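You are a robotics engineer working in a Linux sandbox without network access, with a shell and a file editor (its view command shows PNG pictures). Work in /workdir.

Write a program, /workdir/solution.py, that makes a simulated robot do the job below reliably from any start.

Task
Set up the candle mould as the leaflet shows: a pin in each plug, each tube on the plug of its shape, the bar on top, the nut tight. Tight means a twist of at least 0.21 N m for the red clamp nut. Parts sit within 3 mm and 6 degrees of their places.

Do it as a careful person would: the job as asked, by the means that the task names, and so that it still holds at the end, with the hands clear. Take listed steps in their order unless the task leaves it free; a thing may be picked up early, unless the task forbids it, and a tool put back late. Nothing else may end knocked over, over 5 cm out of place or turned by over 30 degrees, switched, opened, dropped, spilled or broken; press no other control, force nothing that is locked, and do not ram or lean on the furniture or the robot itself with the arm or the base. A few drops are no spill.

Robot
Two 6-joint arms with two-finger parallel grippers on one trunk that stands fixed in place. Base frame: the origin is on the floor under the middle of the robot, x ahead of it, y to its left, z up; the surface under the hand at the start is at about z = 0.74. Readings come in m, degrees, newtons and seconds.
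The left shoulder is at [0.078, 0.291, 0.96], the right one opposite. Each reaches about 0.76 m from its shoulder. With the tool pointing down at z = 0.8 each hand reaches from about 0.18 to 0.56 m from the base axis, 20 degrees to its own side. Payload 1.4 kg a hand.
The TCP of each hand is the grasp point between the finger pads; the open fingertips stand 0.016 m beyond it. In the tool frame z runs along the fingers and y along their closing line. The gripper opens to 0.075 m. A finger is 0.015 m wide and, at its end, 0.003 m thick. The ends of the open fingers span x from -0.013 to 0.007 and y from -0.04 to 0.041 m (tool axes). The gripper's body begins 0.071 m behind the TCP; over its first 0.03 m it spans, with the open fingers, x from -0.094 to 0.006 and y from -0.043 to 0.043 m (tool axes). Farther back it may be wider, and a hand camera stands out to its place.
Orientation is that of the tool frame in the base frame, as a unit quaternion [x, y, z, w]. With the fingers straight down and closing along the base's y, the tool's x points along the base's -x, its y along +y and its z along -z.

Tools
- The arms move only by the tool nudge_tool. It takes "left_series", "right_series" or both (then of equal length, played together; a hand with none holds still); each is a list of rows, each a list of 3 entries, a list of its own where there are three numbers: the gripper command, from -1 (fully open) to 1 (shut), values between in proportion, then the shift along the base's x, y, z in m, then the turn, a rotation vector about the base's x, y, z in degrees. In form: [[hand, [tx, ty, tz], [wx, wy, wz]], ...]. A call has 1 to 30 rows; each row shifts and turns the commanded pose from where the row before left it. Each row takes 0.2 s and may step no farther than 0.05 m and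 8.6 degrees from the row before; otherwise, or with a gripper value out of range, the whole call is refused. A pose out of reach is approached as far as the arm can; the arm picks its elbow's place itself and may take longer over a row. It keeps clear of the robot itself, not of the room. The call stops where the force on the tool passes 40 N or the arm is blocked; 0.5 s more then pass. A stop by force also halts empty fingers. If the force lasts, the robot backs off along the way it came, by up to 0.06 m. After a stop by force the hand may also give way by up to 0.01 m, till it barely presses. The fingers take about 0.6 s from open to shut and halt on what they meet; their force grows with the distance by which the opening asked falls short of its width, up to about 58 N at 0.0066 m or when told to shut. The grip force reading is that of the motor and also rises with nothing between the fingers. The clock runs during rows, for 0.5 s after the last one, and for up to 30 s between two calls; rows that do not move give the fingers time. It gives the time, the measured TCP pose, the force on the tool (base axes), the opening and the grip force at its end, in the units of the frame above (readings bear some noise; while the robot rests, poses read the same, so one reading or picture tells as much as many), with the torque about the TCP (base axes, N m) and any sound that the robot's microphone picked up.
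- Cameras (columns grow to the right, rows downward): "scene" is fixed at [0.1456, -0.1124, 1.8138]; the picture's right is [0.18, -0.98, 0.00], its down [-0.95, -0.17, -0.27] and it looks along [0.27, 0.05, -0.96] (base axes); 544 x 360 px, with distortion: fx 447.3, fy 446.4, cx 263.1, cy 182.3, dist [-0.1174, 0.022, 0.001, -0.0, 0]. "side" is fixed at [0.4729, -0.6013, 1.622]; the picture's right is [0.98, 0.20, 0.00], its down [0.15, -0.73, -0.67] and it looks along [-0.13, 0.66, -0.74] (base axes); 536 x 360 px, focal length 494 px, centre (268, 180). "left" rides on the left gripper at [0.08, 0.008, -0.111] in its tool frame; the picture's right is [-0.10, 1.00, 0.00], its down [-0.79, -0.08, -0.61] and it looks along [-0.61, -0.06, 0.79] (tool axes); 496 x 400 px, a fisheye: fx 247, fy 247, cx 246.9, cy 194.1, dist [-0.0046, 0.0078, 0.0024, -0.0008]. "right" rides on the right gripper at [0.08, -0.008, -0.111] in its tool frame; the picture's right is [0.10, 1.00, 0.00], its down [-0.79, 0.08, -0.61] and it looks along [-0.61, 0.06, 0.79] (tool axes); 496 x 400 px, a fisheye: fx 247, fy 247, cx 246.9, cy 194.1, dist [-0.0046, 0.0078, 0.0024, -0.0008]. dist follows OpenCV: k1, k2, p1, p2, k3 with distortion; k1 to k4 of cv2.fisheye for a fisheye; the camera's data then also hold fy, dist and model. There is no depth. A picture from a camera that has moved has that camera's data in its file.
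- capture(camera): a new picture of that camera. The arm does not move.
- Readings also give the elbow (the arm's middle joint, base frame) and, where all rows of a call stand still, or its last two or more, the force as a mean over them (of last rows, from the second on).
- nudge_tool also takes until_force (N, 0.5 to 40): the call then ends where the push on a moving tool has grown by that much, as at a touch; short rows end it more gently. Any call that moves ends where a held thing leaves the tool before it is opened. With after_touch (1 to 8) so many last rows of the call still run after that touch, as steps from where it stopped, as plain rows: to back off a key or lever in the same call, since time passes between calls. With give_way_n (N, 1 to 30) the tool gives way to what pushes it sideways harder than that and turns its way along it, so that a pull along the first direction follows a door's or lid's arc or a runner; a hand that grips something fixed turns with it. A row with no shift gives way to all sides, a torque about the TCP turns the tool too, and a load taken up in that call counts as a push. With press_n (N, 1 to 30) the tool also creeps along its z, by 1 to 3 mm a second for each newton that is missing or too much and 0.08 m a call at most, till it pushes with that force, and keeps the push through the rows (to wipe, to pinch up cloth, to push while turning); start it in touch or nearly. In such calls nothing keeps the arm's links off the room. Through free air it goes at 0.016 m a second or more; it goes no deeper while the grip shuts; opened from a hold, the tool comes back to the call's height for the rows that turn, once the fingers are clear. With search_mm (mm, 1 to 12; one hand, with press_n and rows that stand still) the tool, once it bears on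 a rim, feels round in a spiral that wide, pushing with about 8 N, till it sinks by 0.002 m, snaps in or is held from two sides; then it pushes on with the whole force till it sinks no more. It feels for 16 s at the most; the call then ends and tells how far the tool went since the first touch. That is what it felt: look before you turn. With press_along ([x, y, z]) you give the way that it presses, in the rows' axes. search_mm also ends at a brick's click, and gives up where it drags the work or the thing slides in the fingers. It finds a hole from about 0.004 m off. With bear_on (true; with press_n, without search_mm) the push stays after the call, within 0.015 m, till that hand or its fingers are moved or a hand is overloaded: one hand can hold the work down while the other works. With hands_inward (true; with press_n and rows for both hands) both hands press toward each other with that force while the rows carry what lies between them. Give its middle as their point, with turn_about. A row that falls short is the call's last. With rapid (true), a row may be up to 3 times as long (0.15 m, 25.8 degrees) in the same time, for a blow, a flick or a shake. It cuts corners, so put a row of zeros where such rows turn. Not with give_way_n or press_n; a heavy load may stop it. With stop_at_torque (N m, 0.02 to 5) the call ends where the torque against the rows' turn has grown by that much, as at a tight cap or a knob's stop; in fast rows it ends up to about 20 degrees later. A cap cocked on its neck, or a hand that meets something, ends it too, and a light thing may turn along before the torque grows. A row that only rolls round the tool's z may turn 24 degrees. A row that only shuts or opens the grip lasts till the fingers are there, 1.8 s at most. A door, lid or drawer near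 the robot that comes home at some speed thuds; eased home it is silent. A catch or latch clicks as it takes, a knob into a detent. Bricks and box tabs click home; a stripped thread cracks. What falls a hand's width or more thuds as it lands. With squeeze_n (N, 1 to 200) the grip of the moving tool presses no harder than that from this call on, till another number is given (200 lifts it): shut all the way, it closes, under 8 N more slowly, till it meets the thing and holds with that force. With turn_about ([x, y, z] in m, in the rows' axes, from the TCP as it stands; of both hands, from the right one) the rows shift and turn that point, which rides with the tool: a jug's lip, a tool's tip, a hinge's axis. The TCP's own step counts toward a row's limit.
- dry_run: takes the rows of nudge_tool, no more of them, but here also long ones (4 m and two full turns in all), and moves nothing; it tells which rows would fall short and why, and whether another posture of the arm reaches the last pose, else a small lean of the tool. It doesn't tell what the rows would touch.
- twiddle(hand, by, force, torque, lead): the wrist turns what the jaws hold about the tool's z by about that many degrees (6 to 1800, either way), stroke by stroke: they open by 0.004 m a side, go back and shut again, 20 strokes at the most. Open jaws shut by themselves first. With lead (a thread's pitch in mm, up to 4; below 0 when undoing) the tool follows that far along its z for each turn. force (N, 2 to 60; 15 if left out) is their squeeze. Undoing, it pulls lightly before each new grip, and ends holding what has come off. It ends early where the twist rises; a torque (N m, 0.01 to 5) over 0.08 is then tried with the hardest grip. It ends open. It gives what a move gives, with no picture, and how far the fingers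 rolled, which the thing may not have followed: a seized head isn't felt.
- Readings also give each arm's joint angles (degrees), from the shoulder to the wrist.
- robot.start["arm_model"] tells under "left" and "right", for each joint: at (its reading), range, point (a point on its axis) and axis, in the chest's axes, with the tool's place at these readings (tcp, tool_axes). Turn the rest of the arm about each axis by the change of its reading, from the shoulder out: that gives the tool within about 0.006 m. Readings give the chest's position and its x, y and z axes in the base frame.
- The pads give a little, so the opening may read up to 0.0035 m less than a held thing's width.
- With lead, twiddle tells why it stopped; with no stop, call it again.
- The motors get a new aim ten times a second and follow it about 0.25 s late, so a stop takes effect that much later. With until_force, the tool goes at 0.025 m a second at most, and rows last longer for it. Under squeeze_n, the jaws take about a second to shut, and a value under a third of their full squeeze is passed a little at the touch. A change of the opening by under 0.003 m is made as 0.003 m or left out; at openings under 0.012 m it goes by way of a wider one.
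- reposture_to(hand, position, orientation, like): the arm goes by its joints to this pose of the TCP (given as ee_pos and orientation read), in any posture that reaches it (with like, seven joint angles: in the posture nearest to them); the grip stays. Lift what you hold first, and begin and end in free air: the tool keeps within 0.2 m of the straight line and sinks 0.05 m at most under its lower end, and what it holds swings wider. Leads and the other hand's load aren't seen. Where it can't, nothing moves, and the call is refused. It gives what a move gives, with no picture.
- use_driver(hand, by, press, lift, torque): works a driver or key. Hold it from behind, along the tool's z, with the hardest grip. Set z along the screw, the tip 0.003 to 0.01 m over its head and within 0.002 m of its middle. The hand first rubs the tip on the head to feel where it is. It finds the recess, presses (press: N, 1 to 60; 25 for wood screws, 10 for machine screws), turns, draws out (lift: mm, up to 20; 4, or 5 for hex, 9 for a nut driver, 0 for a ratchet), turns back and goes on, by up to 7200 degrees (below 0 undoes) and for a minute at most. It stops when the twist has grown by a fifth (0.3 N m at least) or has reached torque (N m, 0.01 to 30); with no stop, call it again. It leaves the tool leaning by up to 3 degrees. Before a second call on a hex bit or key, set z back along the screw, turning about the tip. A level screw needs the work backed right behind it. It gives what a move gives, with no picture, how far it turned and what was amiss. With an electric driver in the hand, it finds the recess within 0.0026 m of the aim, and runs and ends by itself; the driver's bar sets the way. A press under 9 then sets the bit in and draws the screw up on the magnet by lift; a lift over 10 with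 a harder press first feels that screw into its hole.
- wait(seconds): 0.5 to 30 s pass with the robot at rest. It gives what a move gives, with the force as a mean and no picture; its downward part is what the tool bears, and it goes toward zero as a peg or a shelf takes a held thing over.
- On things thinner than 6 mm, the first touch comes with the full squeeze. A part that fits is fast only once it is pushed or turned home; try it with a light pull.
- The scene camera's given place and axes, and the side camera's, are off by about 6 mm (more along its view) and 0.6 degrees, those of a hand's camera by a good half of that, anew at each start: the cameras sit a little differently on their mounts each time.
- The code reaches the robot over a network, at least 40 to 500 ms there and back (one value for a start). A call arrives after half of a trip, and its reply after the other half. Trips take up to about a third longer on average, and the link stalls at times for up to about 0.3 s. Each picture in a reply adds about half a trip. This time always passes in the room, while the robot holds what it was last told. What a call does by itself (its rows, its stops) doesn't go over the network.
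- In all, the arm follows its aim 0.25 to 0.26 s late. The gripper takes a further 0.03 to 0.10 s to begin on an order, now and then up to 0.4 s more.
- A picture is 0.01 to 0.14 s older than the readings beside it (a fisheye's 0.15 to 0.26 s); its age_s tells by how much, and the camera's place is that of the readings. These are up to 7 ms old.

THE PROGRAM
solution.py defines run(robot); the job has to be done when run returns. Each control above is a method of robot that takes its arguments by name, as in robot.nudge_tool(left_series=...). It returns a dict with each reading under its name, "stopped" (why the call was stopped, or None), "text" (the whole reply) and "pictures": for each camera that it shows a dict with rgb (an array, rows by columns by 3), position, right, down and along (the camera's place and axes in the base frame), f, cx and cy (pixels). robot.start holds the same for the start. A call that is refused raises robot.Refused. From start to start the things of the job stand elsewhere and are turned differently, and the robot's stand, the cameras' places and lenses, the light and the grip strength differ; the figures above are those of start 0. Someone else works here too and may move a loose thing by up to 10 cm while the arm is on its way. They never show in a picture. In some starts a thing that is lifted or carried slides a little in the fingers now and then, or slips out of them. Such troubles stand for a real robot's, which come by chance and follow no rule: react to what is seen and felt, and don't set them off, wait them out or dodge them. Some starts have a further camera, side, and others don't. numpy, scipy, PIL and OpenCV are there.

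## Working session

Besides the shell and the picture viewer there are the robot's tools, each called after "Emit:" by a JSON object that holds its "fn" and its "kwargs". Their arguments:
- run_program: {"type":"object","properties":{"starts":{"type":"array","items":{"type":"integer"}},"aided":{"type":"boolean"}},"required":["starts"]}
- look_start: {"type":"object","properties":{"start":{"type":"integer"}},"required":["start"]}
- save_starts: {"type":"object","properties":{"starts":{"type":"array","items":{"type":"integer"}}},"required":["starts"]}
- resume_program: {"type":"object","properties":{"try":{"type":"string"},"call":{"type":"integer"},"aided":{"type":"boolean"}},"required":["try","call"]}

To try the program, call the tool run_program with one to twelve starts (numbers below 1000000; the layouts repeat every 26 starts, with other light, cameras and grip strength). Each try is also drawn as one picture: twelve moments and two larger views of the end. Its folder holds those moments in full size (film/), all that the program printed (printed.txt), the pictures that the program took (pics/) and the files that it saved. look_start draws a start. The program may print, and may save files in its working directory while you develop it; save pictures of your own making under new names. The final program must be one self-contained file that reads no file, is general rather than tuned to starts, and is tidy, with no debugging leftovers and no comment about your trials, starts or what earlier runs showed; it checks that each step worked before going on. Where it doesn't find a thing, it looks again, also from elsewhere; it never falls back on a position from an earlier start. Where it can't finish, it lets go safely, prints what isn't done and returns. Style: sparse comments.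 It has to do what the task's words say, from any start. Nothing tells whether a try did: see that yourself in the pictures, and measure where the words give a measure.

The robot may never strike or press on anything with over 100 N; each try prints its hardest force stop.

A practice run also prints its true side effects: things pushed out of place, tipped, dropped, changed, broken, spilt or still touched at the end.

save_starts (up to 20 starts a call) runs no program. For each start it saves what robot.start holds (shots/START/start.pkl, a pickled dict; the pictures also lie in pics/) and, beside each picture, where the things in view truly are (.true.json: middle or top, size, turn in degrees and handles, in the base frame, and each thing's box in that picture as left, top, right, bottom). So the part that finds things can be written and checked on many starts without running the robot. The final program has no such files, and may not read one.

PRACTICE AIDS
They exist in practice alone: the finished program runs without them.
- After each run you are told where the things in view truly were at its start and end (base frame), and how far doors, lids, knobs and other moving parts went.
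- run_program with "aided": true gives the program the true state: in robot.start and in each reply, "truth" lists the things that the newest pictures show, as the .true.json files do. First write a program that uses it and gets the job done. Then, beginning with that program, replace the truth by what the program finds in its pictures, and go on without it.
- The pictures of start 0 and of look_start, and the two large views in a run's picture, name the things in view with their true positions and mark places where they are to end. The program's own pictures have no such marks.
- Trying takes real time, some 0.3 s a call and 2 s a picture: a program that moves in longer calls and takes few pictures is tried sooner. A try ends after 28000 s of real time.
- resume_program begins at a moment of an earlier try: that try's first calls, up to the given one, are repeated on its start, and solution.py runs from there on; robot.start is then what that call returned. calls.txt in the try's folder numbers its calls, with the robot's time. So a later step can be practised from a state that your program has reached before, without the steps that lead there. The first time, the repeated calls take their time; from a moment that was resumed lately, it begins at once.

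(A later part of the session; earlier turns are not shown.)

```bash
cd /workdir; ls -la . dev runs; wc -l dev/*.py
```

```text
.:
total 40
drwxr-xr-x  7 agent agent 4096 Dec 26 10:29 .
drwxr-xr-x 22 root  root  4096 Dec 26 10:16 ..
drwxr-xr-x  2 agent agent 4096 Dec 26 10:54 dev
drwxr-xr-x  2 agent agent 4096 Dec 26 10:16 pics
drwxr-xr-x  8 agent agent 4096 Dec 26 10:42 runs
drwxr-xr-x 28 agent agent 4096 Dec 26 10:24 shots
-rw-r--r--  1 agent agent 7870 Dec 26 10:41 solution.py
drwxr-xr-x  3 agent agent 4096 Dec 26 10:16 start0

dev:
total 104
drwxr-xr-x 2 agent agent  4096 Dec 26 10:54 .
drwxr-xr-x 7 agent agent  4096 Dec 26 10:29 ..
-rw-r--r-- 1 agent agent   807 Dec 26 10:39 a1.py
-rw-r--r-- 1 agent agent  2841 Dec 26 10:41 arm0.py
-rw-r--r-- 1 agent agent   464 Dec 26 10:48 armcal.py
-rw-r--r-- 1 agent agent  2437 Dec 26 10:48 armcal2.py
-rw-r--r-- 1 agent agent  2492 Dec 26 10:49 armcal3.py
-rw-r--r-- 1 agent agent  1179 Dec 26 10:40 b1.py
-rw-r--r-- 1 agent agent  5531 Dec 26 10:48 basegeo.py
-rw-r--r-- 1 agent agent  1854 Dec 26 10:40 cam.py
-rw-r--r-- 1 agent agent  2215 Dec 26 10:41 e_cal.py
-rw-r--r-- 1 agent agent  1780 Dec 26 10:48 edge.py
-rw-r--r-- 1 agent agent  3314 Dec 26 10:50 fing.py
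-rw-r--r-- 1 agent agent  1590 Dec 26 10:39 kin.py
-rw-r--r-- 1 agent agent  1587 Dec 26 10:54 lib.py
-rw-r--r-- 1 agent agent  5986 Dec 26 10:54 p1.py
-rw-r--r-- 1 agent agent 18300 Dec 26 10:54 p2.py
-rw-r--r-- 1 agent agent   934 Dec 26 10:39 plot.py
-rw-r--r-- 1 agent agent   403 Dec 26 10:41 rec.py
-rw-r--r-- 1 agent agent   937 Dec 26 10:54 t1.py

runs:
total 32
drwxr-xr-x 8 agent agent 4096 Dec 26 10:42 .
drwxr-xr-x 7 agent agent 4096 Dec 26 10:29 ..
drwxr-xr-x 3 agent agent 4096 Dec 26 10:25 003_start4
drwxr-xr-x 4 agent agent 4096 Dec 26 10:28 004_start0
drwxr-xr-x 4 agent agent 4096 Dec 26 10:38 005_start0
drwxr-xr-x 4 agent agent 4096 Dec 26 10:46 006_start0
drwxr-xr-x 4 agent agent 4096 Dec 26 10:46 006_start3
drwxr-xr-x 4 agent agent 4096 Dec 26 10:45 006_start4
   16 dev/a1.py
   49 dev/arm0.py
    7 dev/armcal.py
   37 dev/armcal2.py
   38 dev/armcal3.py
   27 dev/b1.py
   86 dev/basegeo.py
   37 dev/cam.py
   42 dev/e_cal.py
   30 dev/edge.py
   48 dev/fing.py
   35 dev/kin.py
   25 dev/lib.py
  175 dev/p1.py
  428 dev/p2.py
   16 dev/plot.py
   11 dev/rec.py
   14 dev/t1.py
 1121 total
```

```bash
cd /workdir/dev; cat p1.py; cat arm0.py; cat lib.py
```

```text
"""Sets up the candle mould: pins, tubes, bar, nut.

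The scene camera gives a map of the kit. Each hand calibrates its arm and camera on the
mould base, then fits known part outlines in its own pictures to pick and place the parts.
Poses are 4x4 matrices in the base frame; lengths are in metres, angles in radians.
"""
import cv2
import numpy as np
from scipy.optimize import least_squares
from scipy.spatial.transform import Rotation

TABLE = 0.74
UP = np.array([0.0, 0.0, 1.0])
rad = np.radians
norm = np.linalg.norm


class Trouble(Exception):
    """A step did not work out."""


# ---------------------------------------------------------------- geometry

def rot(axis, angle):
    angle = np.asarray(angle, float)
    R = np.zeros(angle.shape + (3, 3))
    i, j = (axis + 1) % 3, (axis + 2) % 3
    R[..., axis, axis] = 1
    R[..., i, i] = R[..., j, j] = np.cos(angle)
    R[..., j, i] = np.sin(angle)
    R[..., i, j] = -np.sin(angle)
    return R


def expm(w):
    w = np.array(w, float)
    return Rotation.from_rotvec(w.reshape(-1, 3)).as_matrix().reshape(w.shape + (3,))


def logm(R):
    return Rotation.from_matrix(R.reshape(-1, 3, 3)).as_rotvec().reshape(R.shape[:-1])


def pose(p=(0, 0, 0), R=np.eye(3)):
    p = np.asarray(p, float)
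    T = np.zeros(np.broadcast_shapes(p.shape[:-1], R.shape[:-2]) + (4, 4))
    T[..., :3, :3], T[..., :3, 3], T[..., 3, 3] = R, p, 1
    return T


def inv(T):
    R = T[..., :3, :3].swapaxes(-1, -2)
    return pose(-(R @ T[..., :3, 3:])[..., 0], R)


def apply(T, P):
    P = np.asarray(P, float)
    if P.ndim == 1:
        return T[..., :3, :3] @ P + T[..., :3, 3]
    return P @ T[..., :3, :3].swapaxes(-1, -2) + T[..., None, :3, 3]


def shifted(T, d):
    return pose(d) @ T


def nudged(T, d):
    """T shifted by d[:3] and turned about its own origin by d[3:], in world axes."""
    return pose(T[..., :3, 3] + d[..., :3], expm(d[..., 3:]) @ T[..., :3, :3])


def offset(A, B):
    turn = logm(A[..., :3, :3] @ B[..., :3, :3].swapaxes(-1, -2))
    return np.concatenate([A[..., :3, 3] - B[..., :3, 3], turn], -1)


def flat(x, y, yaw=0.0, z=TABLE):
    return pose(np.stack(np.broadcast_arrays(x, y, z), -1), rot(2, yaw))


def yaw_of(T):
    return np.arctan2(T[..., 1, 0], T[..., 0, 0])


def lean_of(T):
    return np.arccos(np.clip(T[..., 2, 2], -1, 1))


def unit(v):
    return v / (norm(v, axis=-1, keepdims=True) + 1e-12)


def ramp(x, low, high):
    return np.clip((x - low) / (high - low), 0, 1)


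def spread(mm, degrees, axes=np.eye(3)):
    """Pose covariance from standard deviations along the given axes."""
    sigma = np.r_[np.ones(3) * mm * 1e-3, rad(np.ones(3) * degrees)]
    A = np.kron(np.eye(2), axes)
    return A @ np.diag(sigma ** 2) @ A.T


def turned_about(point, R):
    return pose(point) @ pose(R=R) @ pose(-np.asarray(point))


def tool_axes(azimuth, tilt):
    """Fingers down, leaning by tilt toward azimuth, with the closing line level."""
    return rot(2, azimuth) @ rot(1, np.pi - np.asarray(tilt))


# ---------------------------------------------------------------- cameras

def sample(image, uv):
    uv = np.asarray(uv, np.float32)
    grid = uv.reshape(len(uv), -1, 2)
    values = cv2.remap(image, grid, None, cv2.INTER_LINEAR, borderMode=cv2.BORDER_REPLICATE)
    return values.reshape(uv.shape[:-1] + image.shape[2:])


class View:
    """One picture with its lens, its pose and a map of what blocks its sight."""

    def __init__(self, picture):
        self.image = np.asarray(picture['rgb'], np.float32)
        axes = np.array([picture['right'], picture['down'], picture['along']], float).T
        self.T = pose(picture['position'], Rotation.from_matrix(axes).as_matrix())
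        self.focal = np.array([picture['f'], picture.get('fy', picture['f'])], float)
        self.centre = np.array([picture['cx'], picture['cy']], float)
        self.fisheye = picture.get('model') == 'fisheye'
        self.dist = np.array(picture.get('dist', np.zeros(5)), float)
        self.size = np.array(self.image.shape[1::-1])
        self.blocked = np.zeros(self.image.shape[:2], np.float32)

    @property
    def eye(self):
        return self.T[:3, 3]

    def project(self, P):
        X, k = (P - self.eye) @ self.T[:3, :3], self.dist
        if self.fisheye:
            r = np.hypot(X[..., 0], X[..., 1]) + 1e-12
            t = np.arctan2(r, X[..., 2])
            u = np.minimum(t * t, 2.5)
            xy = X[..., :2] * (t * (1 + u * (k[0] + u * (k[1] + u * (k[2] + u * k[3])))) / r)[..., None]
        else:
            x, y = np.moveaxis(X[..., :2] / np.maximum(X[..., 2:], 1e-3), -1, 0)
            u = np.minimum(x * x + y * y, 1.5)
            g = 1 + u * (k[0] + u * (k[1] + u * k[4]))
            xy = np.stack([x * g + 2 * k[2] * x * y + k[3] * (u + 2 * x * x),
                           y * g + 2 * k[3] * x * y + k[2] * (u + 2 * y * y)], -1)
        return xy * self.focal + self.centre

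    def hull(self, P, margin=2):
        mask = np.zeros(self.image.shape[:2], np.uint8)
        corners = cv2.convexHull(np.clip(self.project(P), -3000, 3000).round().astype(np.int32))
        cv2.fillConvexPoly(mask, corners, 1)
        cv2.polylines(mask, [corners], True, 1, 2 * margin)
        return mask > 0

    def shows(self, uv):
        inside = ((uv > 2) & (uv < self.size - 3)).all(-1)
        if self.fisheye:
            inside &= norm(uv - self.centre, axis=-1) < 1.1 * self.focal[0]
        return inside & (sample(self.blocked, uv) < 0.5)

    def plan(self, z, middle, half, step):
        """The picture laid onto the level plane at z: colours, validity and the grid."""
        ticks = np.arange(-half, half, step)
        grid = np.stack(np.broadcast_arrays(middle[0] + ticks[:, None], middle[1] + ticks, z), -1)
        uv = self.project(grid)
        pixels = step * self.focal[0] / norm(np.r_[middle[:2], z] - self.eye)
        image = cv2.GaussianBlur(self.image, (0, 0), max(0.3, 0.35 * pixels))
        return sample(image, uv), self.shows(uv), grid
import numpy as np, cv2, itertools
from scipy.spatial.transform import Rotation as Rot
rad=np.radians
def rot(axis,a):
    a=np.asarray(a,float); R=np.zeros(a.shape+(3,3)); i,j=(axis+1)%3,(axis+2)%3
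    R[...,axis,axis]=1; R[...,i,i]=R[...,j,j]=np.cos(a); R[...,j,i]=np.sin(a); R[...,i,j]=-np.sin(a)
    return R
def expm(w): return Rot.from_rotvec(w).as_matrix()
def logm(R): return Rot.from_matrix(R).as_rotvec()
def tool_frame(azimuth,tilt): return rot(2,azimuth)@rot(1,np.pi-np.asarray(tilt))
class Chain:
    def __init__(s,start,side):
        m=start['arm_model'][side]; k=[0,1,3,4,5,6]
        g=np.sign(m['axis'][0][2]); s.sign=np.array([g,1,1,1,g,g]); s.zero=rad([0,0,0,0,90,0])
        q=(rad(m['at'])[k]-s.zero)*s.sign
        s.lim=np.sort((rad(m['range'])[k]-s.zero[:,None])*s.sign[:,None])
        P=np.array(m['point'])[k]+start['chest position']; tcp=np.array(m['tcp'])+start['chest position']
        s.root=np.r_[P[0,:2],P[1,2]]; s.l0=np.linalg.norm(P[1]-s.root)
        s.l1=np.linalg.norm(P[2]-P[1]); s.l2=np.linalg.norm(P[3]-P[2])
        d=rot(2,-q[0])@(P[3]-P[2]); s.bend=q[1]+q[2]-np.arctan2(d[0],d[2])
        A=rot(2,q[0])@rot(1,q[1:4].sum()); s.l3=(P[4]-P[3])@A[:,2]
        s.tip=(tcp-P[3]-s.l3*A[:,2])@(A@rot(0,q[4])@rot(2,q[5]))
    def joints(s,q):
        q=np.asarray(q); Y=rot(2,q[...,0])
        A=Y@rot(1,q[...,1]+q[...,2]+q[...,3])
        p1=s.root+s.l0*Y[...,0]; p2=p1+s.l1*(Y@rot(1,q[...,1]))[...,2]
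        p3=p2+s.l2*(Y@rot(1,q[...,1]+q[...,2]-s.bend))[...,2]; p4=p3+s.l3*A[...,2]
        R=A@rot(0,q[...,4])@rot(2,q[...,5])
        return [p1,p2,p3,p4,p4+R@s.tip],R
    def fk(s,q):
        P,R=s.joints(q); return P[4],R
    def ik(s,p,R):
        w=p-R@s.tip-s.root; yaw=np.arctan2(w[...,1],w[...,0]); L=rot(2,-yaw)@R
        pitch=np.arctan2(L[...,0,2],L[...,2,2])%(2*np.pi); q5=-np.arcsin(np.clip(L[...,1,2],-1,1)); q6=np.arctan2(L[...,1,0],L[...,1,1])
        r=np.hypot(w[...,0],w[...,1])-s.l0-s.l3*np.sin(pitch); z=w[...,2]-s.l3*np.cos(pitch)
        e=np.arccos(np.clip((r*r+z*z-s.l1**2-s.l2**2)/(2*s.l1*s.l2),-1,1))
        q2=np.arctan2(r,z)-np.arctan2(s.l2*np.sin(e),s.l1+s.l2*np.cos(e)); q3=e+s.bend
        return np.stack([yaw,q2,q3,pitch-q2-q3,q5,q6],-1)
    def margin(s,q):
        m=np.minimum(q-s.lim[:,0],s.lim[:,1]-q).min(-1)
        return np.degrees(np.minimum(m,(q[...,2]-s.bend-rad(8))/3))
    def jac(s,q):
        p,R=s.fk(q); P,Rs=s.fk(q+1e-6*np.eye(6))
        return np.hstack([P-p,logm(Rs@R.T)]).T/1e-6
    def read(s,r,side):
        q=(rad(r[side+'_joint angles'])[[0,1,3,4,5,6]]-s.zero)*s.sign
        p,R=s.fk(q); e=np.r_[r[side+'_ee_pos']-p,logm(Rot.from_quat(r[side+'_orientation']).as_matrix()@R.T)]
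        w=np.repeat([1/1.5e-4,1/8e-4],3)
        return q+np.linalg.lstsq(np.vstack([s.jac(q)*w[:,None],np.eye(6)/6e-4]),np.r_[e*w,np.zeros(6)],rcond=None)[0]
import os,glob,json,pickle,time,sys
for _f in sorted(glob.glob('/workdir/dev/p[0-9].py')): exec(compile(open(_f).read(),_f,'exec'))
np.set_printoptions(precision=3,suppress=True,linewidth=200)
def load(path):
    p=json.load(open(path+'.json')); p['rgb']=cv2.imread(path+'.png')[...,::-1].copy(); return p
def truth(s):
    th={}
    for f in glob.glob(f'/workdir/shots/{s}/pics/*.true.json'):
        for t in json.load(open(f))['things']: th[(t['name'],tuple(t['centre']))]=t
    return list(th.values())
def draw(v,uvs,scale=2,crop=None,text='',gamma=1):
    im=np.ascontiguousarray((255*(v.image[...,::-1].clip(0,255)/255)**gamma).astype(np.uint8))
    im=cv2.resize(im,None,fx=scale,fy=scale,interpolation=cv2.INTER_CUBIC)
    for uv,c in uvs:
        for u in np.reshape(uv,(-1,2)):
            if np.all(np.abs(u)<2000): cv2.circle(im,tuple(np.round(((u+.5)*scale-.5)*16).astype(int)),14,c,-1,cv2.LINE_AA,4)
    if crop is not None:
        x,y,w,h=[int(a*scale) for a in crop]; im=cv2.copyMakeBorder(im,h,h,w,w,cv2.BORDER_CONSTANT); x=int(np.clip(x,0,im.shape[1]-2*w)); y=int(np.clip(y,0,im.shape[0]-2*h)); im=im[y+h-h//2:y+2*h-h//2,x+w-w//2:x+2*w-w//2].copy()
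    for k,t in enumerate(text.split('\n')): cv2.putText(im,t,(3,14+15*k),0,.45,(0,0,0),3); cv2.putText(im,t,(3,14+15*k),0,.45,(0,255,255),1)
    return im
def overlay(v,part,T): return v.project(apply(T,visible_edges(v,part,T)[:,:3]))
def sheet(ims,n,path='/tmp/a.png'):
    ims=list(ims)
    while len(ims)%n: ims.append(ims[0]*0)
    cv2.imwrite(path,np.vstack([np.hstack(ims[i:i+n]) for i in range(0,len(ims),n)]))
```

```bash
cd /workdir/dev; cat p2.py; cat t1.py
```

```text
# ---------------------------------------------------------------- what the parts look like

RED = np.array([1.0, -0.6, -0.4])
BRIGHT = np.full(3, 1 / 3)
GREY_ON_MAT = np.array([-1.0, 2.0, -1.0])
ANY = np.zeros(3)


def brightness(c):
    return np.log(c.mean(-1) + 8)


def excess(c, more, less):
    return (c[..., more] - c[..., less]) / (c[..., more] + c[..., less] + 12)


def redness(c):
    return ramp(excess(c, 0, 1), 0.12, 0.22) * ramp(np.abs(excess(c, 1, 2) - 0.02), 0.24, 0.15)


def blueness(c):
    return ramp(excess(c, 2, 0), 0.12, 0.28)


def greenness(c):
    return ramp(np.minimum(excess(c, 1, 0), excess(c, 1, 2) + 0.06), 0.03, 0.13)


def amberness(c):
    return ramp(excess(c, 1, 2), 0.08, 0.25) * ramp(excess(c, 0, 1), -0.02, 0.04)


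def greyness(c):
    return ramp(np.ptp(c, axis=-1) / (c.mean(-1) + 20), 0.36, 0.2)


def brownness(c):
    return (ramp(excess(c, 0, 1), 0.03, 0.08) * ramp(excess(c, 1, 2), -0.01, 0.04)
            * ramp(excess(c, 0, 1), 0.3, 0.22))


class Outline:
    """A convex outline: its corners, and points on its sides with their outward normals."""

    def __init__(self, corners, spacing=0.004):
        self.corners = np.array(corners, float)
        points, normals = [], []
        for a, b in zip(self.corners, np.roll(self.corners, -1, 0)):
            n = max(1, int(round(norm(b - a) / spacing)) - 1)
            points += [a + (b - a) * (k + 1) / (n + 1) for k in range(n)]
            normals += [unit((b - a)[::-1] * [1, -1])] * n
        self.points, self.normals = np.array(points), np.array(normals)


def ellipse(a, b=None, n=32):
    t = np.arange(n) * 2 * np.pi / n
    return Outline(np.c_[a * np.cos(t), (b or a) * np.sin(t)] / np.cos(np.pi / n), 1)


def polygon(n, apothem):
    t = (np.arange(n) + 0.5) * 2 * np.pi / n
    return Outline(np.c_[np.cos(t), np.sin(t)] * apothem / np.cos(np.pi / n))


def rectangle(a, b, spacing=0.006):
    return Outline([(a, b), (-a, b), (-a, -b), (a, -b)], spacing)


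def edges(points, along, outward, colour, contrast=20.0, weight=1.0):
    """Rows of point, tangent, outward direction, colour step, usual contrast and weight."""
    rows = np.zeros((len(points), 14))
    rows[:, :3], rows[:, 3:6], rows[:, 6:9] = points, along, outward
    rows[:, 9:12], rows[:, 12], rows[:, 13] = colour, contrast, weight
    return rows


def loop(outline, z, colour, at=(0, 0), **kind):
    N = np.c_[outline.normals, np.zeros(len(outline.normals))]
    return edges(np.c_[outline.points + at, np.full(len(N), z)], np.cross(UP, N), N, colour, **kind)


def facing(outline, eye, at=(0, 0)):
    return ((eye[:2] - outline.points - at) * outline.normals).sum(1)


def flanks(outline, low, high, eye, colour, **kind):
    """The silhouette of a prism's walls, without the end that faces the eye."""
    rows = []
    near = facing(outline, eye) > 0.03 * norm(eye)
    for z, sign in ((low, -1), (high, 1)):
        if sign * (eye[2] - z) < 0:
            rows.append(loop(outline, z, colour, **kind)[near])
            rows[-1][:, 6:9] = sign * UP
    if near.any():
        across = unit(np.array([-eye[1], eye[0]]))
        sight = outline.corners - eye[:2]
        bearing = sight @ across / norm(sight, axis=1)
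        z = np.linspace(low, high, int((high - low) / 0.005) + 3)[1:-1]
        for k, sign in ((bearing.argmax(), 1), (bearing.argmin(), -1)):
            points = np.c_[np.tile(outline.corners[k], (len(z), 1)), z]
            rows.append(edges(points, UP, np.r_[sign * across, 0], colour, **kind))
    return rows


def end_toward(eye, height):
    return [z for z, sign in ((0, -1), (height, 1)) if sign * (eye[2] - z) > 0.1 * norm(eye)]


class Part:
    """A rigid thing whose frame lies in the middle of its foot, z up.

    Its solids are rows of middle (3), half size (3) and the radius of the upright edges.
    """
    turns = 1
    grips = ()

    def __init__(self, name, half, height, radius=0.0):
        self.name, self.half, self.height = name, np.array(half), height
        self.solids = np.array([[0, 0, height / 2, *half, height / 2, radius]])
        self.T = self.cov = None
        self.placed = False

    @property
    def middle(self):
        return apply(self.T, UP * self.height / 2)

    def shell(self):
        """Points round each solid, for its shadow in a picture."""
        t = np.arange(16) * np.pi / 8 + 0.01
        ring = np.c_[np.cos(t), np.sin(t)]
        for s in self.solids:
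            xy = s[:2] + np.sign(ring) * (s[3:5] - s[6]) + ring * s[6]
            yield np.vstack([np.c_[xy, np.full(16, s[2] + k * s[5])] for k in (-1, 1)])


class Base(Part):
    PLATE, PLUG_TOP, POST_TOP = 0.016, 0.032, 0.112
    SEATS = (0.1, 0.044, -0.044, -0.1)
    PLUGS = (ellipse(0.019), polygon(4, 0.0171), ellipse(0.0142, 0.0225), polygon(6, 0.0175))
    RIM, HOLE = rectangle(0.1343, 0.0398, 0.008), ellipse(0.0035, n=10)

    def __init__(self):
        super().__init__('base', (0.135, 0.04), self.PLATE)
        plugs = [[x, 0, 0.024, 0.02, 0.021, 0.008, 0.012] for x in self.SEATS]
        self.solids = np.vstack([self.solids, plugs, [0, 0, 0.056, 0.004, 0.004, 0.056, 0.004]])
        self.covered = [False] * 4
        self.level = self.PLUG_TOP

    def edges(self, eye):
        near = facing(self.RIM, eye)
        rows = [loop(self.RIM, self.PLATE, GREY_ON_MAT, contrast=14, weight=0.4)[near < 0],
                loop(self.RIM, self.PLATE, BRIGHT, contrast=14, weight=0.4)[near > 0.02],
                loop(self.RIM, 0, -BRIGHT, contrast=14, weight=0.3)[near > 0.06]]
        for x, plug, covered in zip(self.SEATS, self.PLUGS, self.covered):
            if not covered:
                slope = facing(plug, eye, (x, 0)) / (eye[2] - 0.03)
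                side = loop(plug, np.nan, RED, (x, 0), contrast=25)
                side[:, 2] = np.where(slope > 0, self.PLATE, np.where(slope > -0.85, 0.0303, 0.0323))
                side[:, :3] -= 0.00165 * side[:, 6:9] * (slope <= -0.85)[:, None]
                rows += [side, loop(self.HOLE, self.PLUG_TOP, (-0.7, -0.2, -0.1), (x, 0), weight=0.6)]
        return np.vstack(rows)

    def likeness(self, plan):
        inner = np.vstack([plug.points[::3] - 0.005 * plug.normals[::3] + (x, 0)
                           for x, plug in zip(self.SEATS, self.PLUGS)])
        between = [(x, y) for x in (-0.072, 0, 0.072) for y in (-0.03, 0.03)]
        return plan.mean(redness, inner) * (1 - plan.mean(redness, between))


class Tube(Part):
    WALL = 0.003

    def __init__(self, name, shape, half, radius, turns, tint):
        super().__init__(name + ' tube', half, 0.07, radius)
        self.outer, self.inner, self.turns, self.tint = shape(0), shape(self.WALL), turns, tint
        self.level = self.height

    def edges(self, eye):
        rows = flanks(self.outer, 0, self.height, eye, ANY, contrast=16, weight=0.7)
        for z in end_toward(eye, self.height):
            near = facing(self.outer, eye) > 0
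            rows += [loop(self.inner, z, -BRIGHT), loop(self.outer, z, BRIGHT)[near],
                     loop(self.outer, z, ANY, weight=0.7)[~near]]
        return np.vstack(rows)

    def likeness(self, plan):
        P, N = self.outer.points[::2], self.outer.normals[::2]
        rim = P - N * self.WALL / 2
        ridge = (0.75 * plan.step(brightness, rim, P - 0.007 * N, 0.3)
                 + 0.25 * plan.step(brightness, rim, P + 0.004 * N, 0.15))
        return ridge * (0.2 + 0.8 * plan.mean(self.tint, np.vstack([rim, rim, P - 0.005 * N])))


class Bar(Part):
    turns = 2
    FACE = rectangle(0.128, 0.009)
    HOLES = [(x, ellipse(0.0035 if x else 0.0047, n=10)) for x in Base.SEATS + (0,)]

    def __init__(self):
        super().__init__('bar', (0.128, 0.009), 0.01)
        self.level = self.height

    def edges(self, eye):
        z = self.height if eye[2] > 0 else 0
        return np.vstack([loop(self.FACE, z, BRIGHT, weight=0.7)]
                         + [loop(hole, z, -BRIGHT, (x, 0)) for x, hole in self.HOLES])

    def likeness(self, plan):
        xs = np.array([-0.12, -0.085, -0.06, -0.022, 0.022, 0.06, 0.085, 0.12])
        face = np.array([(x, y) for x in xs for y in (-0.005, 0.005)])
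        holes = np.array([(x, 0) for x, _ in self.HOLES])
        return (plan.step(brightness, face, face * (1, 2.8), 0.25) * plan.mean(greyness, face[::2])
                * (0.4 + 0.6 * plan.step(brightness, holes + (0.009, 0), holes, 0.2)))


class Nut(Part):
    turns = 0
    SIDE, BORE = ellipse(0.016, n=28), ellipse(0.004, n=10)

    def __init__(self):
        super().__init__('nut', (0.016, 0.016), 0.015, 0.016)
        self.level = self.height

    def edges(self, eye):
        rows = flanks(self.SIDE, 0, self.height, eye, RED, contrast=25)
        for z in end_toward(eye, self.height):
            near = facing(self.SIDE, eye) > 0
            rows += [loop(self.SIDE, z, RED, contrast=25)[~near],
                     loop(self.SIDE, z, (0.8, 0.1, 0.1), weight=0.5)[near], loop(self.BORE, z, (-1, 0, 0))]
        return np.vstack(rows)

    def likeness(self, plan):
        N = self.SIDE.normals[::2]
        return (plan.mean(redness, 0.011 * N) * ramp(plan.mean(redness, 0.022 * N), 0.95, 0.45)
                * (0.2 + 0.8 * plan.step(brightness, 0.009 * N[::2], 0 * N[::2], 0.3)))


class Block(Part):
    turns = 2
    FACE = rectangle(0.075, 0.025)
    HOLES, HOLE_FLOOR = (-0.054, -0.018, 0.018, 0.054), 0.008

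    def __init__(self):
        super().__init__('pin block', (0.075, 0.025), 0.026)
        self.level = self.height

    def edges(self, eye):
        near = facing(self.FACE, eye) > 0
        return np.vstack(flanks(self.FACE, 0, self.height, eye, -BRIGHT, weight=0.6)
                         + [loop(self.FACE, self.height, BRIGHT)[near],
                            loop(self.FACE, self.height, ANY, contrast=14)[~near]])

    def likeness(self, plan):
        P, N = self.FACE.points[::3], self.FACE.normals[::3]
        inner, outer = P - 0.004 * N, P + 0.004 * N
        middle = inner * (0.8, 0.5)
        return (plan.differ(inner, outer, 28) * plan.mean(brownness, inner)
                * (1 - plan.differ(inner, middle, 45)))


class Leaflet(Part):
    """A sheet that leans back; its frame stands under the middle of its lower edge, y to the front."""
    LEAN, LENGTH = rad(27), 0.297

    def __init__(self):
        super().__init__('leaflet', (0.21, 0.003), self.LENGTH)

    def edges(self, eye):
        x, z = np.linspace(-0.2, 0.2, 30), np.linspace(0.01, 0.29, 15)
        rows = [edges(np.c_[x, 0 * x, 0 * x + h], (1, 0, 0), k * UP, BRIGHT, weight=w)
                for h, k, w in ((0, -1, 1), (self.LENGTH, 1, 0.5))]
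        return np.vstack(rows + [edges(np.c_[0 * z + 0.21 * k, 0 * z, z], UP, (k, 0, 0), (0, 0.3, 0.7))
                                 for k in (-1, 1)])


def make_tubes():
    return [Tube('round', lambda d: ellipse(0.023 - d), (0.023, 0.023), 0.023, 0, greyness),
            Tube('square', lambda d: polygon(4, 0.021 - d), (0.021, 0.021), 0, 4, blueness),
            Tube('oval', lambda d: ellipse(0.018 - d, 0.0265 - d), (0.018, 0.0265), 0.018, 2, amberness),
            Tube('hexagonal', lambda d: polygon(6, 0.0215 - d), (0.0215, 0.0245), 0.019, 6, greenness)]


# ---------------------------------------------------------------- finding parts in pictures

class Plan:
    """Scores a pattern of points at every place of a plan view, for one yaw at a time."""

    def __init__(self, view, z, middle, half, size):
        self.cell, self.pad = 0.0016, int(size / 0.0016) + 2
        self.colours, valid, grid = view.plan(z, middle, half + self.pad * self.cell, self.cell)
        self.valid, self.layers, self.turn = valid.astype(np.float32), {}, np.eye(2)
        self.grid = self.at(grid, (0, 0))

    def at(self, layer, point):
        i, j = self.pad + np.round(self.turn @ point / self.cell).astype(int)
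        n = len(layer) - 2 * self.pad
        return layer[i:i + n, j:j + n]

    def layer(self, feature):
        if feature not in self.layers:
            self.layers[feature] = feature(self.colours).astype(np.float32)
        return self.layers[feature]

    def average(self, value, *points):
        total = count = 0
        for group in zip(*points):
            seen = self.at(self.valid, group[0]) * self.at(self.valid, group[-1])
            total, count = total + seen * value(*group), count + seen
        return total / np.maximum(count, 0.7 * len(points[0]))

    def mean(self, feature, points):
        return self.average(lambda p: self.at(self.layer(feature), p), points)

    def step(self, feature, high, low, full):
        F = self.layer(feature)
        return self.average(lambda a, b: np.clip((self.at(F, a) - self.at(F, b)) / full, 0, 1), high, low)

    def differ(self, first, second, full):
        C, weights = self.colours, np.full((1, 3), 1 / (3 * full), np.float32)
        return self.average(lambda a, b: np.minimum(
            cv2.transform(cv2.absdiff(self.at(C, a), self.at(C, b)), weights), 1), first, second)


def detect(view, part, middle, half, allowed=None, count=4):
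    """The likeliest upright poses of a part on the table, as (score, pose), best first."""
    size = norm(part.half)
    plan = Plan(view, TABLE + part.level, middle, half, size + 0.012)
    span = 2 * np.pi / part.turns if part.turns else 1e-3
    best = np.zeros(plan.grid.shape[:2], np.float32)
    yaws = best.copy()
    for yaw in np.arange(0, span, 0.005 / size):
        plan.turn = rot(2, yaw)[:2, :2]
        score = part.likeness(plan)
        yaws[score > best], best = yaw, np.maximum(best, score)
    if allowed is not None:
        best *= allowed(plan.grid)
    best = cv2.GaussianBlur(best, (0, 0), 0.6) * 0.3 + best * 0.7
    found = []
    for _ in range(count):
        k = np.unravel_index(best.argmax(), best.shape)
        found.append((float(best[k]), flat(*plan.grid[k][:2], yaws[k])))
        best[norm(plan.grid - plan.grid[k], axis=-1) < 0.025] = 0
    return found


def edge_geometry(view, rows, T):
    P = apply(T, rows[:, :3])
    uv = view.project(P)
    along, outward = (view.project(P + 1e-4 * rows[:, k:k + 3] @ T[:3, :3].T) - uv for k in (3, 6))
    normal = unit(along[:, ::-1] * (1, -1))
    return P, uv, normal * np.sign((outward * normal).sum(1))[:, None]


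def edge_strength(step, colour):
    """How strongly colour steps (..., rows, 3) agree with what each row expects."""
    return np.where(colour.any(-1), (step * colour).sum(-1), norm(step, axis=-1) / 1.7)


def match_edges(view, rows, uv, normal, reach):
    """The nearest strong edge along each normal: its distance in pixels and a weight."""
    s = np.arange(-reach - 1.5, reach + 1.51, 0.5)
    tangent = normal[:, ::-1] * (1, -1)
    line = uv + s[:, None, None] * normal
    colours = sum(sample(view.image, line + k * tangent) for k in (-1, 0, 1)) / 3
    e, s = edge_strength(colours[:-2] - colours[2:], rows[:, 9:12]), s[1:-1]
    peaks = np.where((e[1:-1] >= e[:-2]) & (e[1:-1] >= e[2:]), e[1:-1], 0)
    peaks = np.sqrt(np.maximum(peaks, 0)) * np.exp(-0.5 * (s[1:-1, None] / reach) ** 2)
    k, i = peaks.argmax(0) + 1, np.arange(len(uv))
    a, b, c = e[k - 1, i], e[k, i], e[k + 1, i]
    distance = s[k] + 0.5 * np.clip(0.5 * (a - c) / np.minimum(a - 2 * b + c, -1e-6), -1, 1)
    return distance, ramp(b / rows[:, 12], 0.2, 1) * (peaks.max(0) > 0)


def visible_edges(view, part, T):
    rows = part.edges(apply(inv(T), view.eye))
    return rows[view.shows(view.project(apply(T, rows[:, :3])))]


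class Fit:
    """A pose refined on a part's edges under a Gaussian prior, and how well it agrees."""

    def __init__(self, view, part, prior, cov, start=None, reaches=(4, 3, 2, 1.5, 1.5)):
        T, firmness = prior if start is None else start, np.linalg.inv(cov)
        self.T, self.cov, self.info, self.quality, self.support = T, cov, 0 * cov, 0.0, 0.0
        for reach in reaches:
            rows = visible_edges(view, part, T)
            if len(rows) < 8:
                return
            P, uv, normal = edge_geometry(view, rows, T)
            distance, strength = getattr(part, 'match', match_edges)(view, rows, uv, normal, reach)
            moved = view.project(apply(nudged(T, 1e-6 * np.eye(6)), rows[:, :3]))
            J = ((moved - uv) * normal).sum(-1).T / 1e-6
            d, drift = np.zeros(6), offset(T, prior)
            for _ in range(4):
                agree = strength / (1 + ((distance - J @ d) / max(0.9, reach / 1.6)) ** 2) ** 2
                w = agree * rows[:, 13] / 0.6 ** 2
                info = J.T @ (J * w[:, None])
                d = np.linalg.solve(info + firmness, J.T @ (w * distance) - firmness @ drift)
            T = nudged(T, d)
        self.T, self.info, self.cov = T, info, np.linalg.inv(info + firmness)
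        self.support = agree @ rows[:, 13]
        self.quality = self.support / rows[:, 13].sum()
        self.surprise = (drift + d) @ firmness @ (drift + d)


def search(view, part, prior, cov, tries=3000, keep=4):
    """Like Fit, but first scans the prior's whole spread for the part's outline."""
    rows = part.edges(apply(inv(prior), view.eye))
    rows = rows[::len(rows) // 120 + 1]
    _, uv, normal = edge_geometry(view, rows, prior)
    random, root = np.random.default_rng(0), np.linalg.cholesky(cov)
    sweep = view.project(apply(nudged(prior, root.T), rows[:, :3])) - uv
    blur = np.clip(norm(sweep, axis=(0, 2)).mean() / 5, 1, 5)
    z, jitter = 1.3 * random.standard_normal((tries, 6)), 0.4
    z[0] = 0
    for width in np.geomspace(blur, 1, 4):
        image = cv2.GaussianBlur(view.image, (0, 0), 0.7 * width)
        uv = view.project(apply(nudged(prior, z @ root.T), rows[:, :3]))
        step = sample(image, uv - width * normal) - sample(image, uv + width * normal)
        agree = np.clip(edge_strength(step, rows[:, 9:12]) / (2.5 * rows[:, 12]), 0, 1)
        score = np.where(view.shows(uv), agree, 0.2) @ rows[:, 13] / rows[:, 13].sum()
        elite = z[np.argsort(0.002 * (z * z).sum(1) - score)[:tries // 40]]
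        z = np.vstack([elite, np.repeat(elite, 15, 0) + jitter * random.standard_normal((15 * len(elite), 6))])
        jitter *= 0.5
    starts = [prior] + list(nudged(prior, elite[:3 * keep:3] @ root.T))
    return max((Fit(view, part, prior, cov, T) for T in starts), key=lambda fit: fit.support)
from lib import *
from multiprocessing import Pool
cv2.setNumThreads(1)
def one(s):
    v=View(load(f'../shots/{s}/pics/000_scene')); th=truth(s); out=[]; t0=time.time()
    for part,n in zip(make_tubes()+[Bar(),Nut(),Block(),Base()],['round','square','oval','hexagonal','wick bar','nut','wick pin','base']):
        c=[t['centre'] for t in th if n in t['name'] and 'block' not in t['name']]; c=np.mean(c,0) if c else None
        f=detect(v,part,(.52,.03),.42 if n not in('base',) else .22)
        d=[np.linalg.norm(T[:2,3]-c[:2]) for _,T in f] if c is not None else [0,1,1,1]
        good=[sc for (sc,_),e in zip(f,d) if e<.025]; bad=[sc for (sc,_),e in zip(f,d) if e>=.025]
        out.append('%s %.2f/%.2f%s'%(n[-3:],good[0] if good else 0,bad[0] if bad else 0,'!' if not good or good[0]<bad[0] else ' '))
    return f'{s:2d} '+' '.join(out)+' %.0fs'%(time.time()-t0)
with Pool(2) as p:
    for r in p.imap(one,range(26)): print(r)
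```

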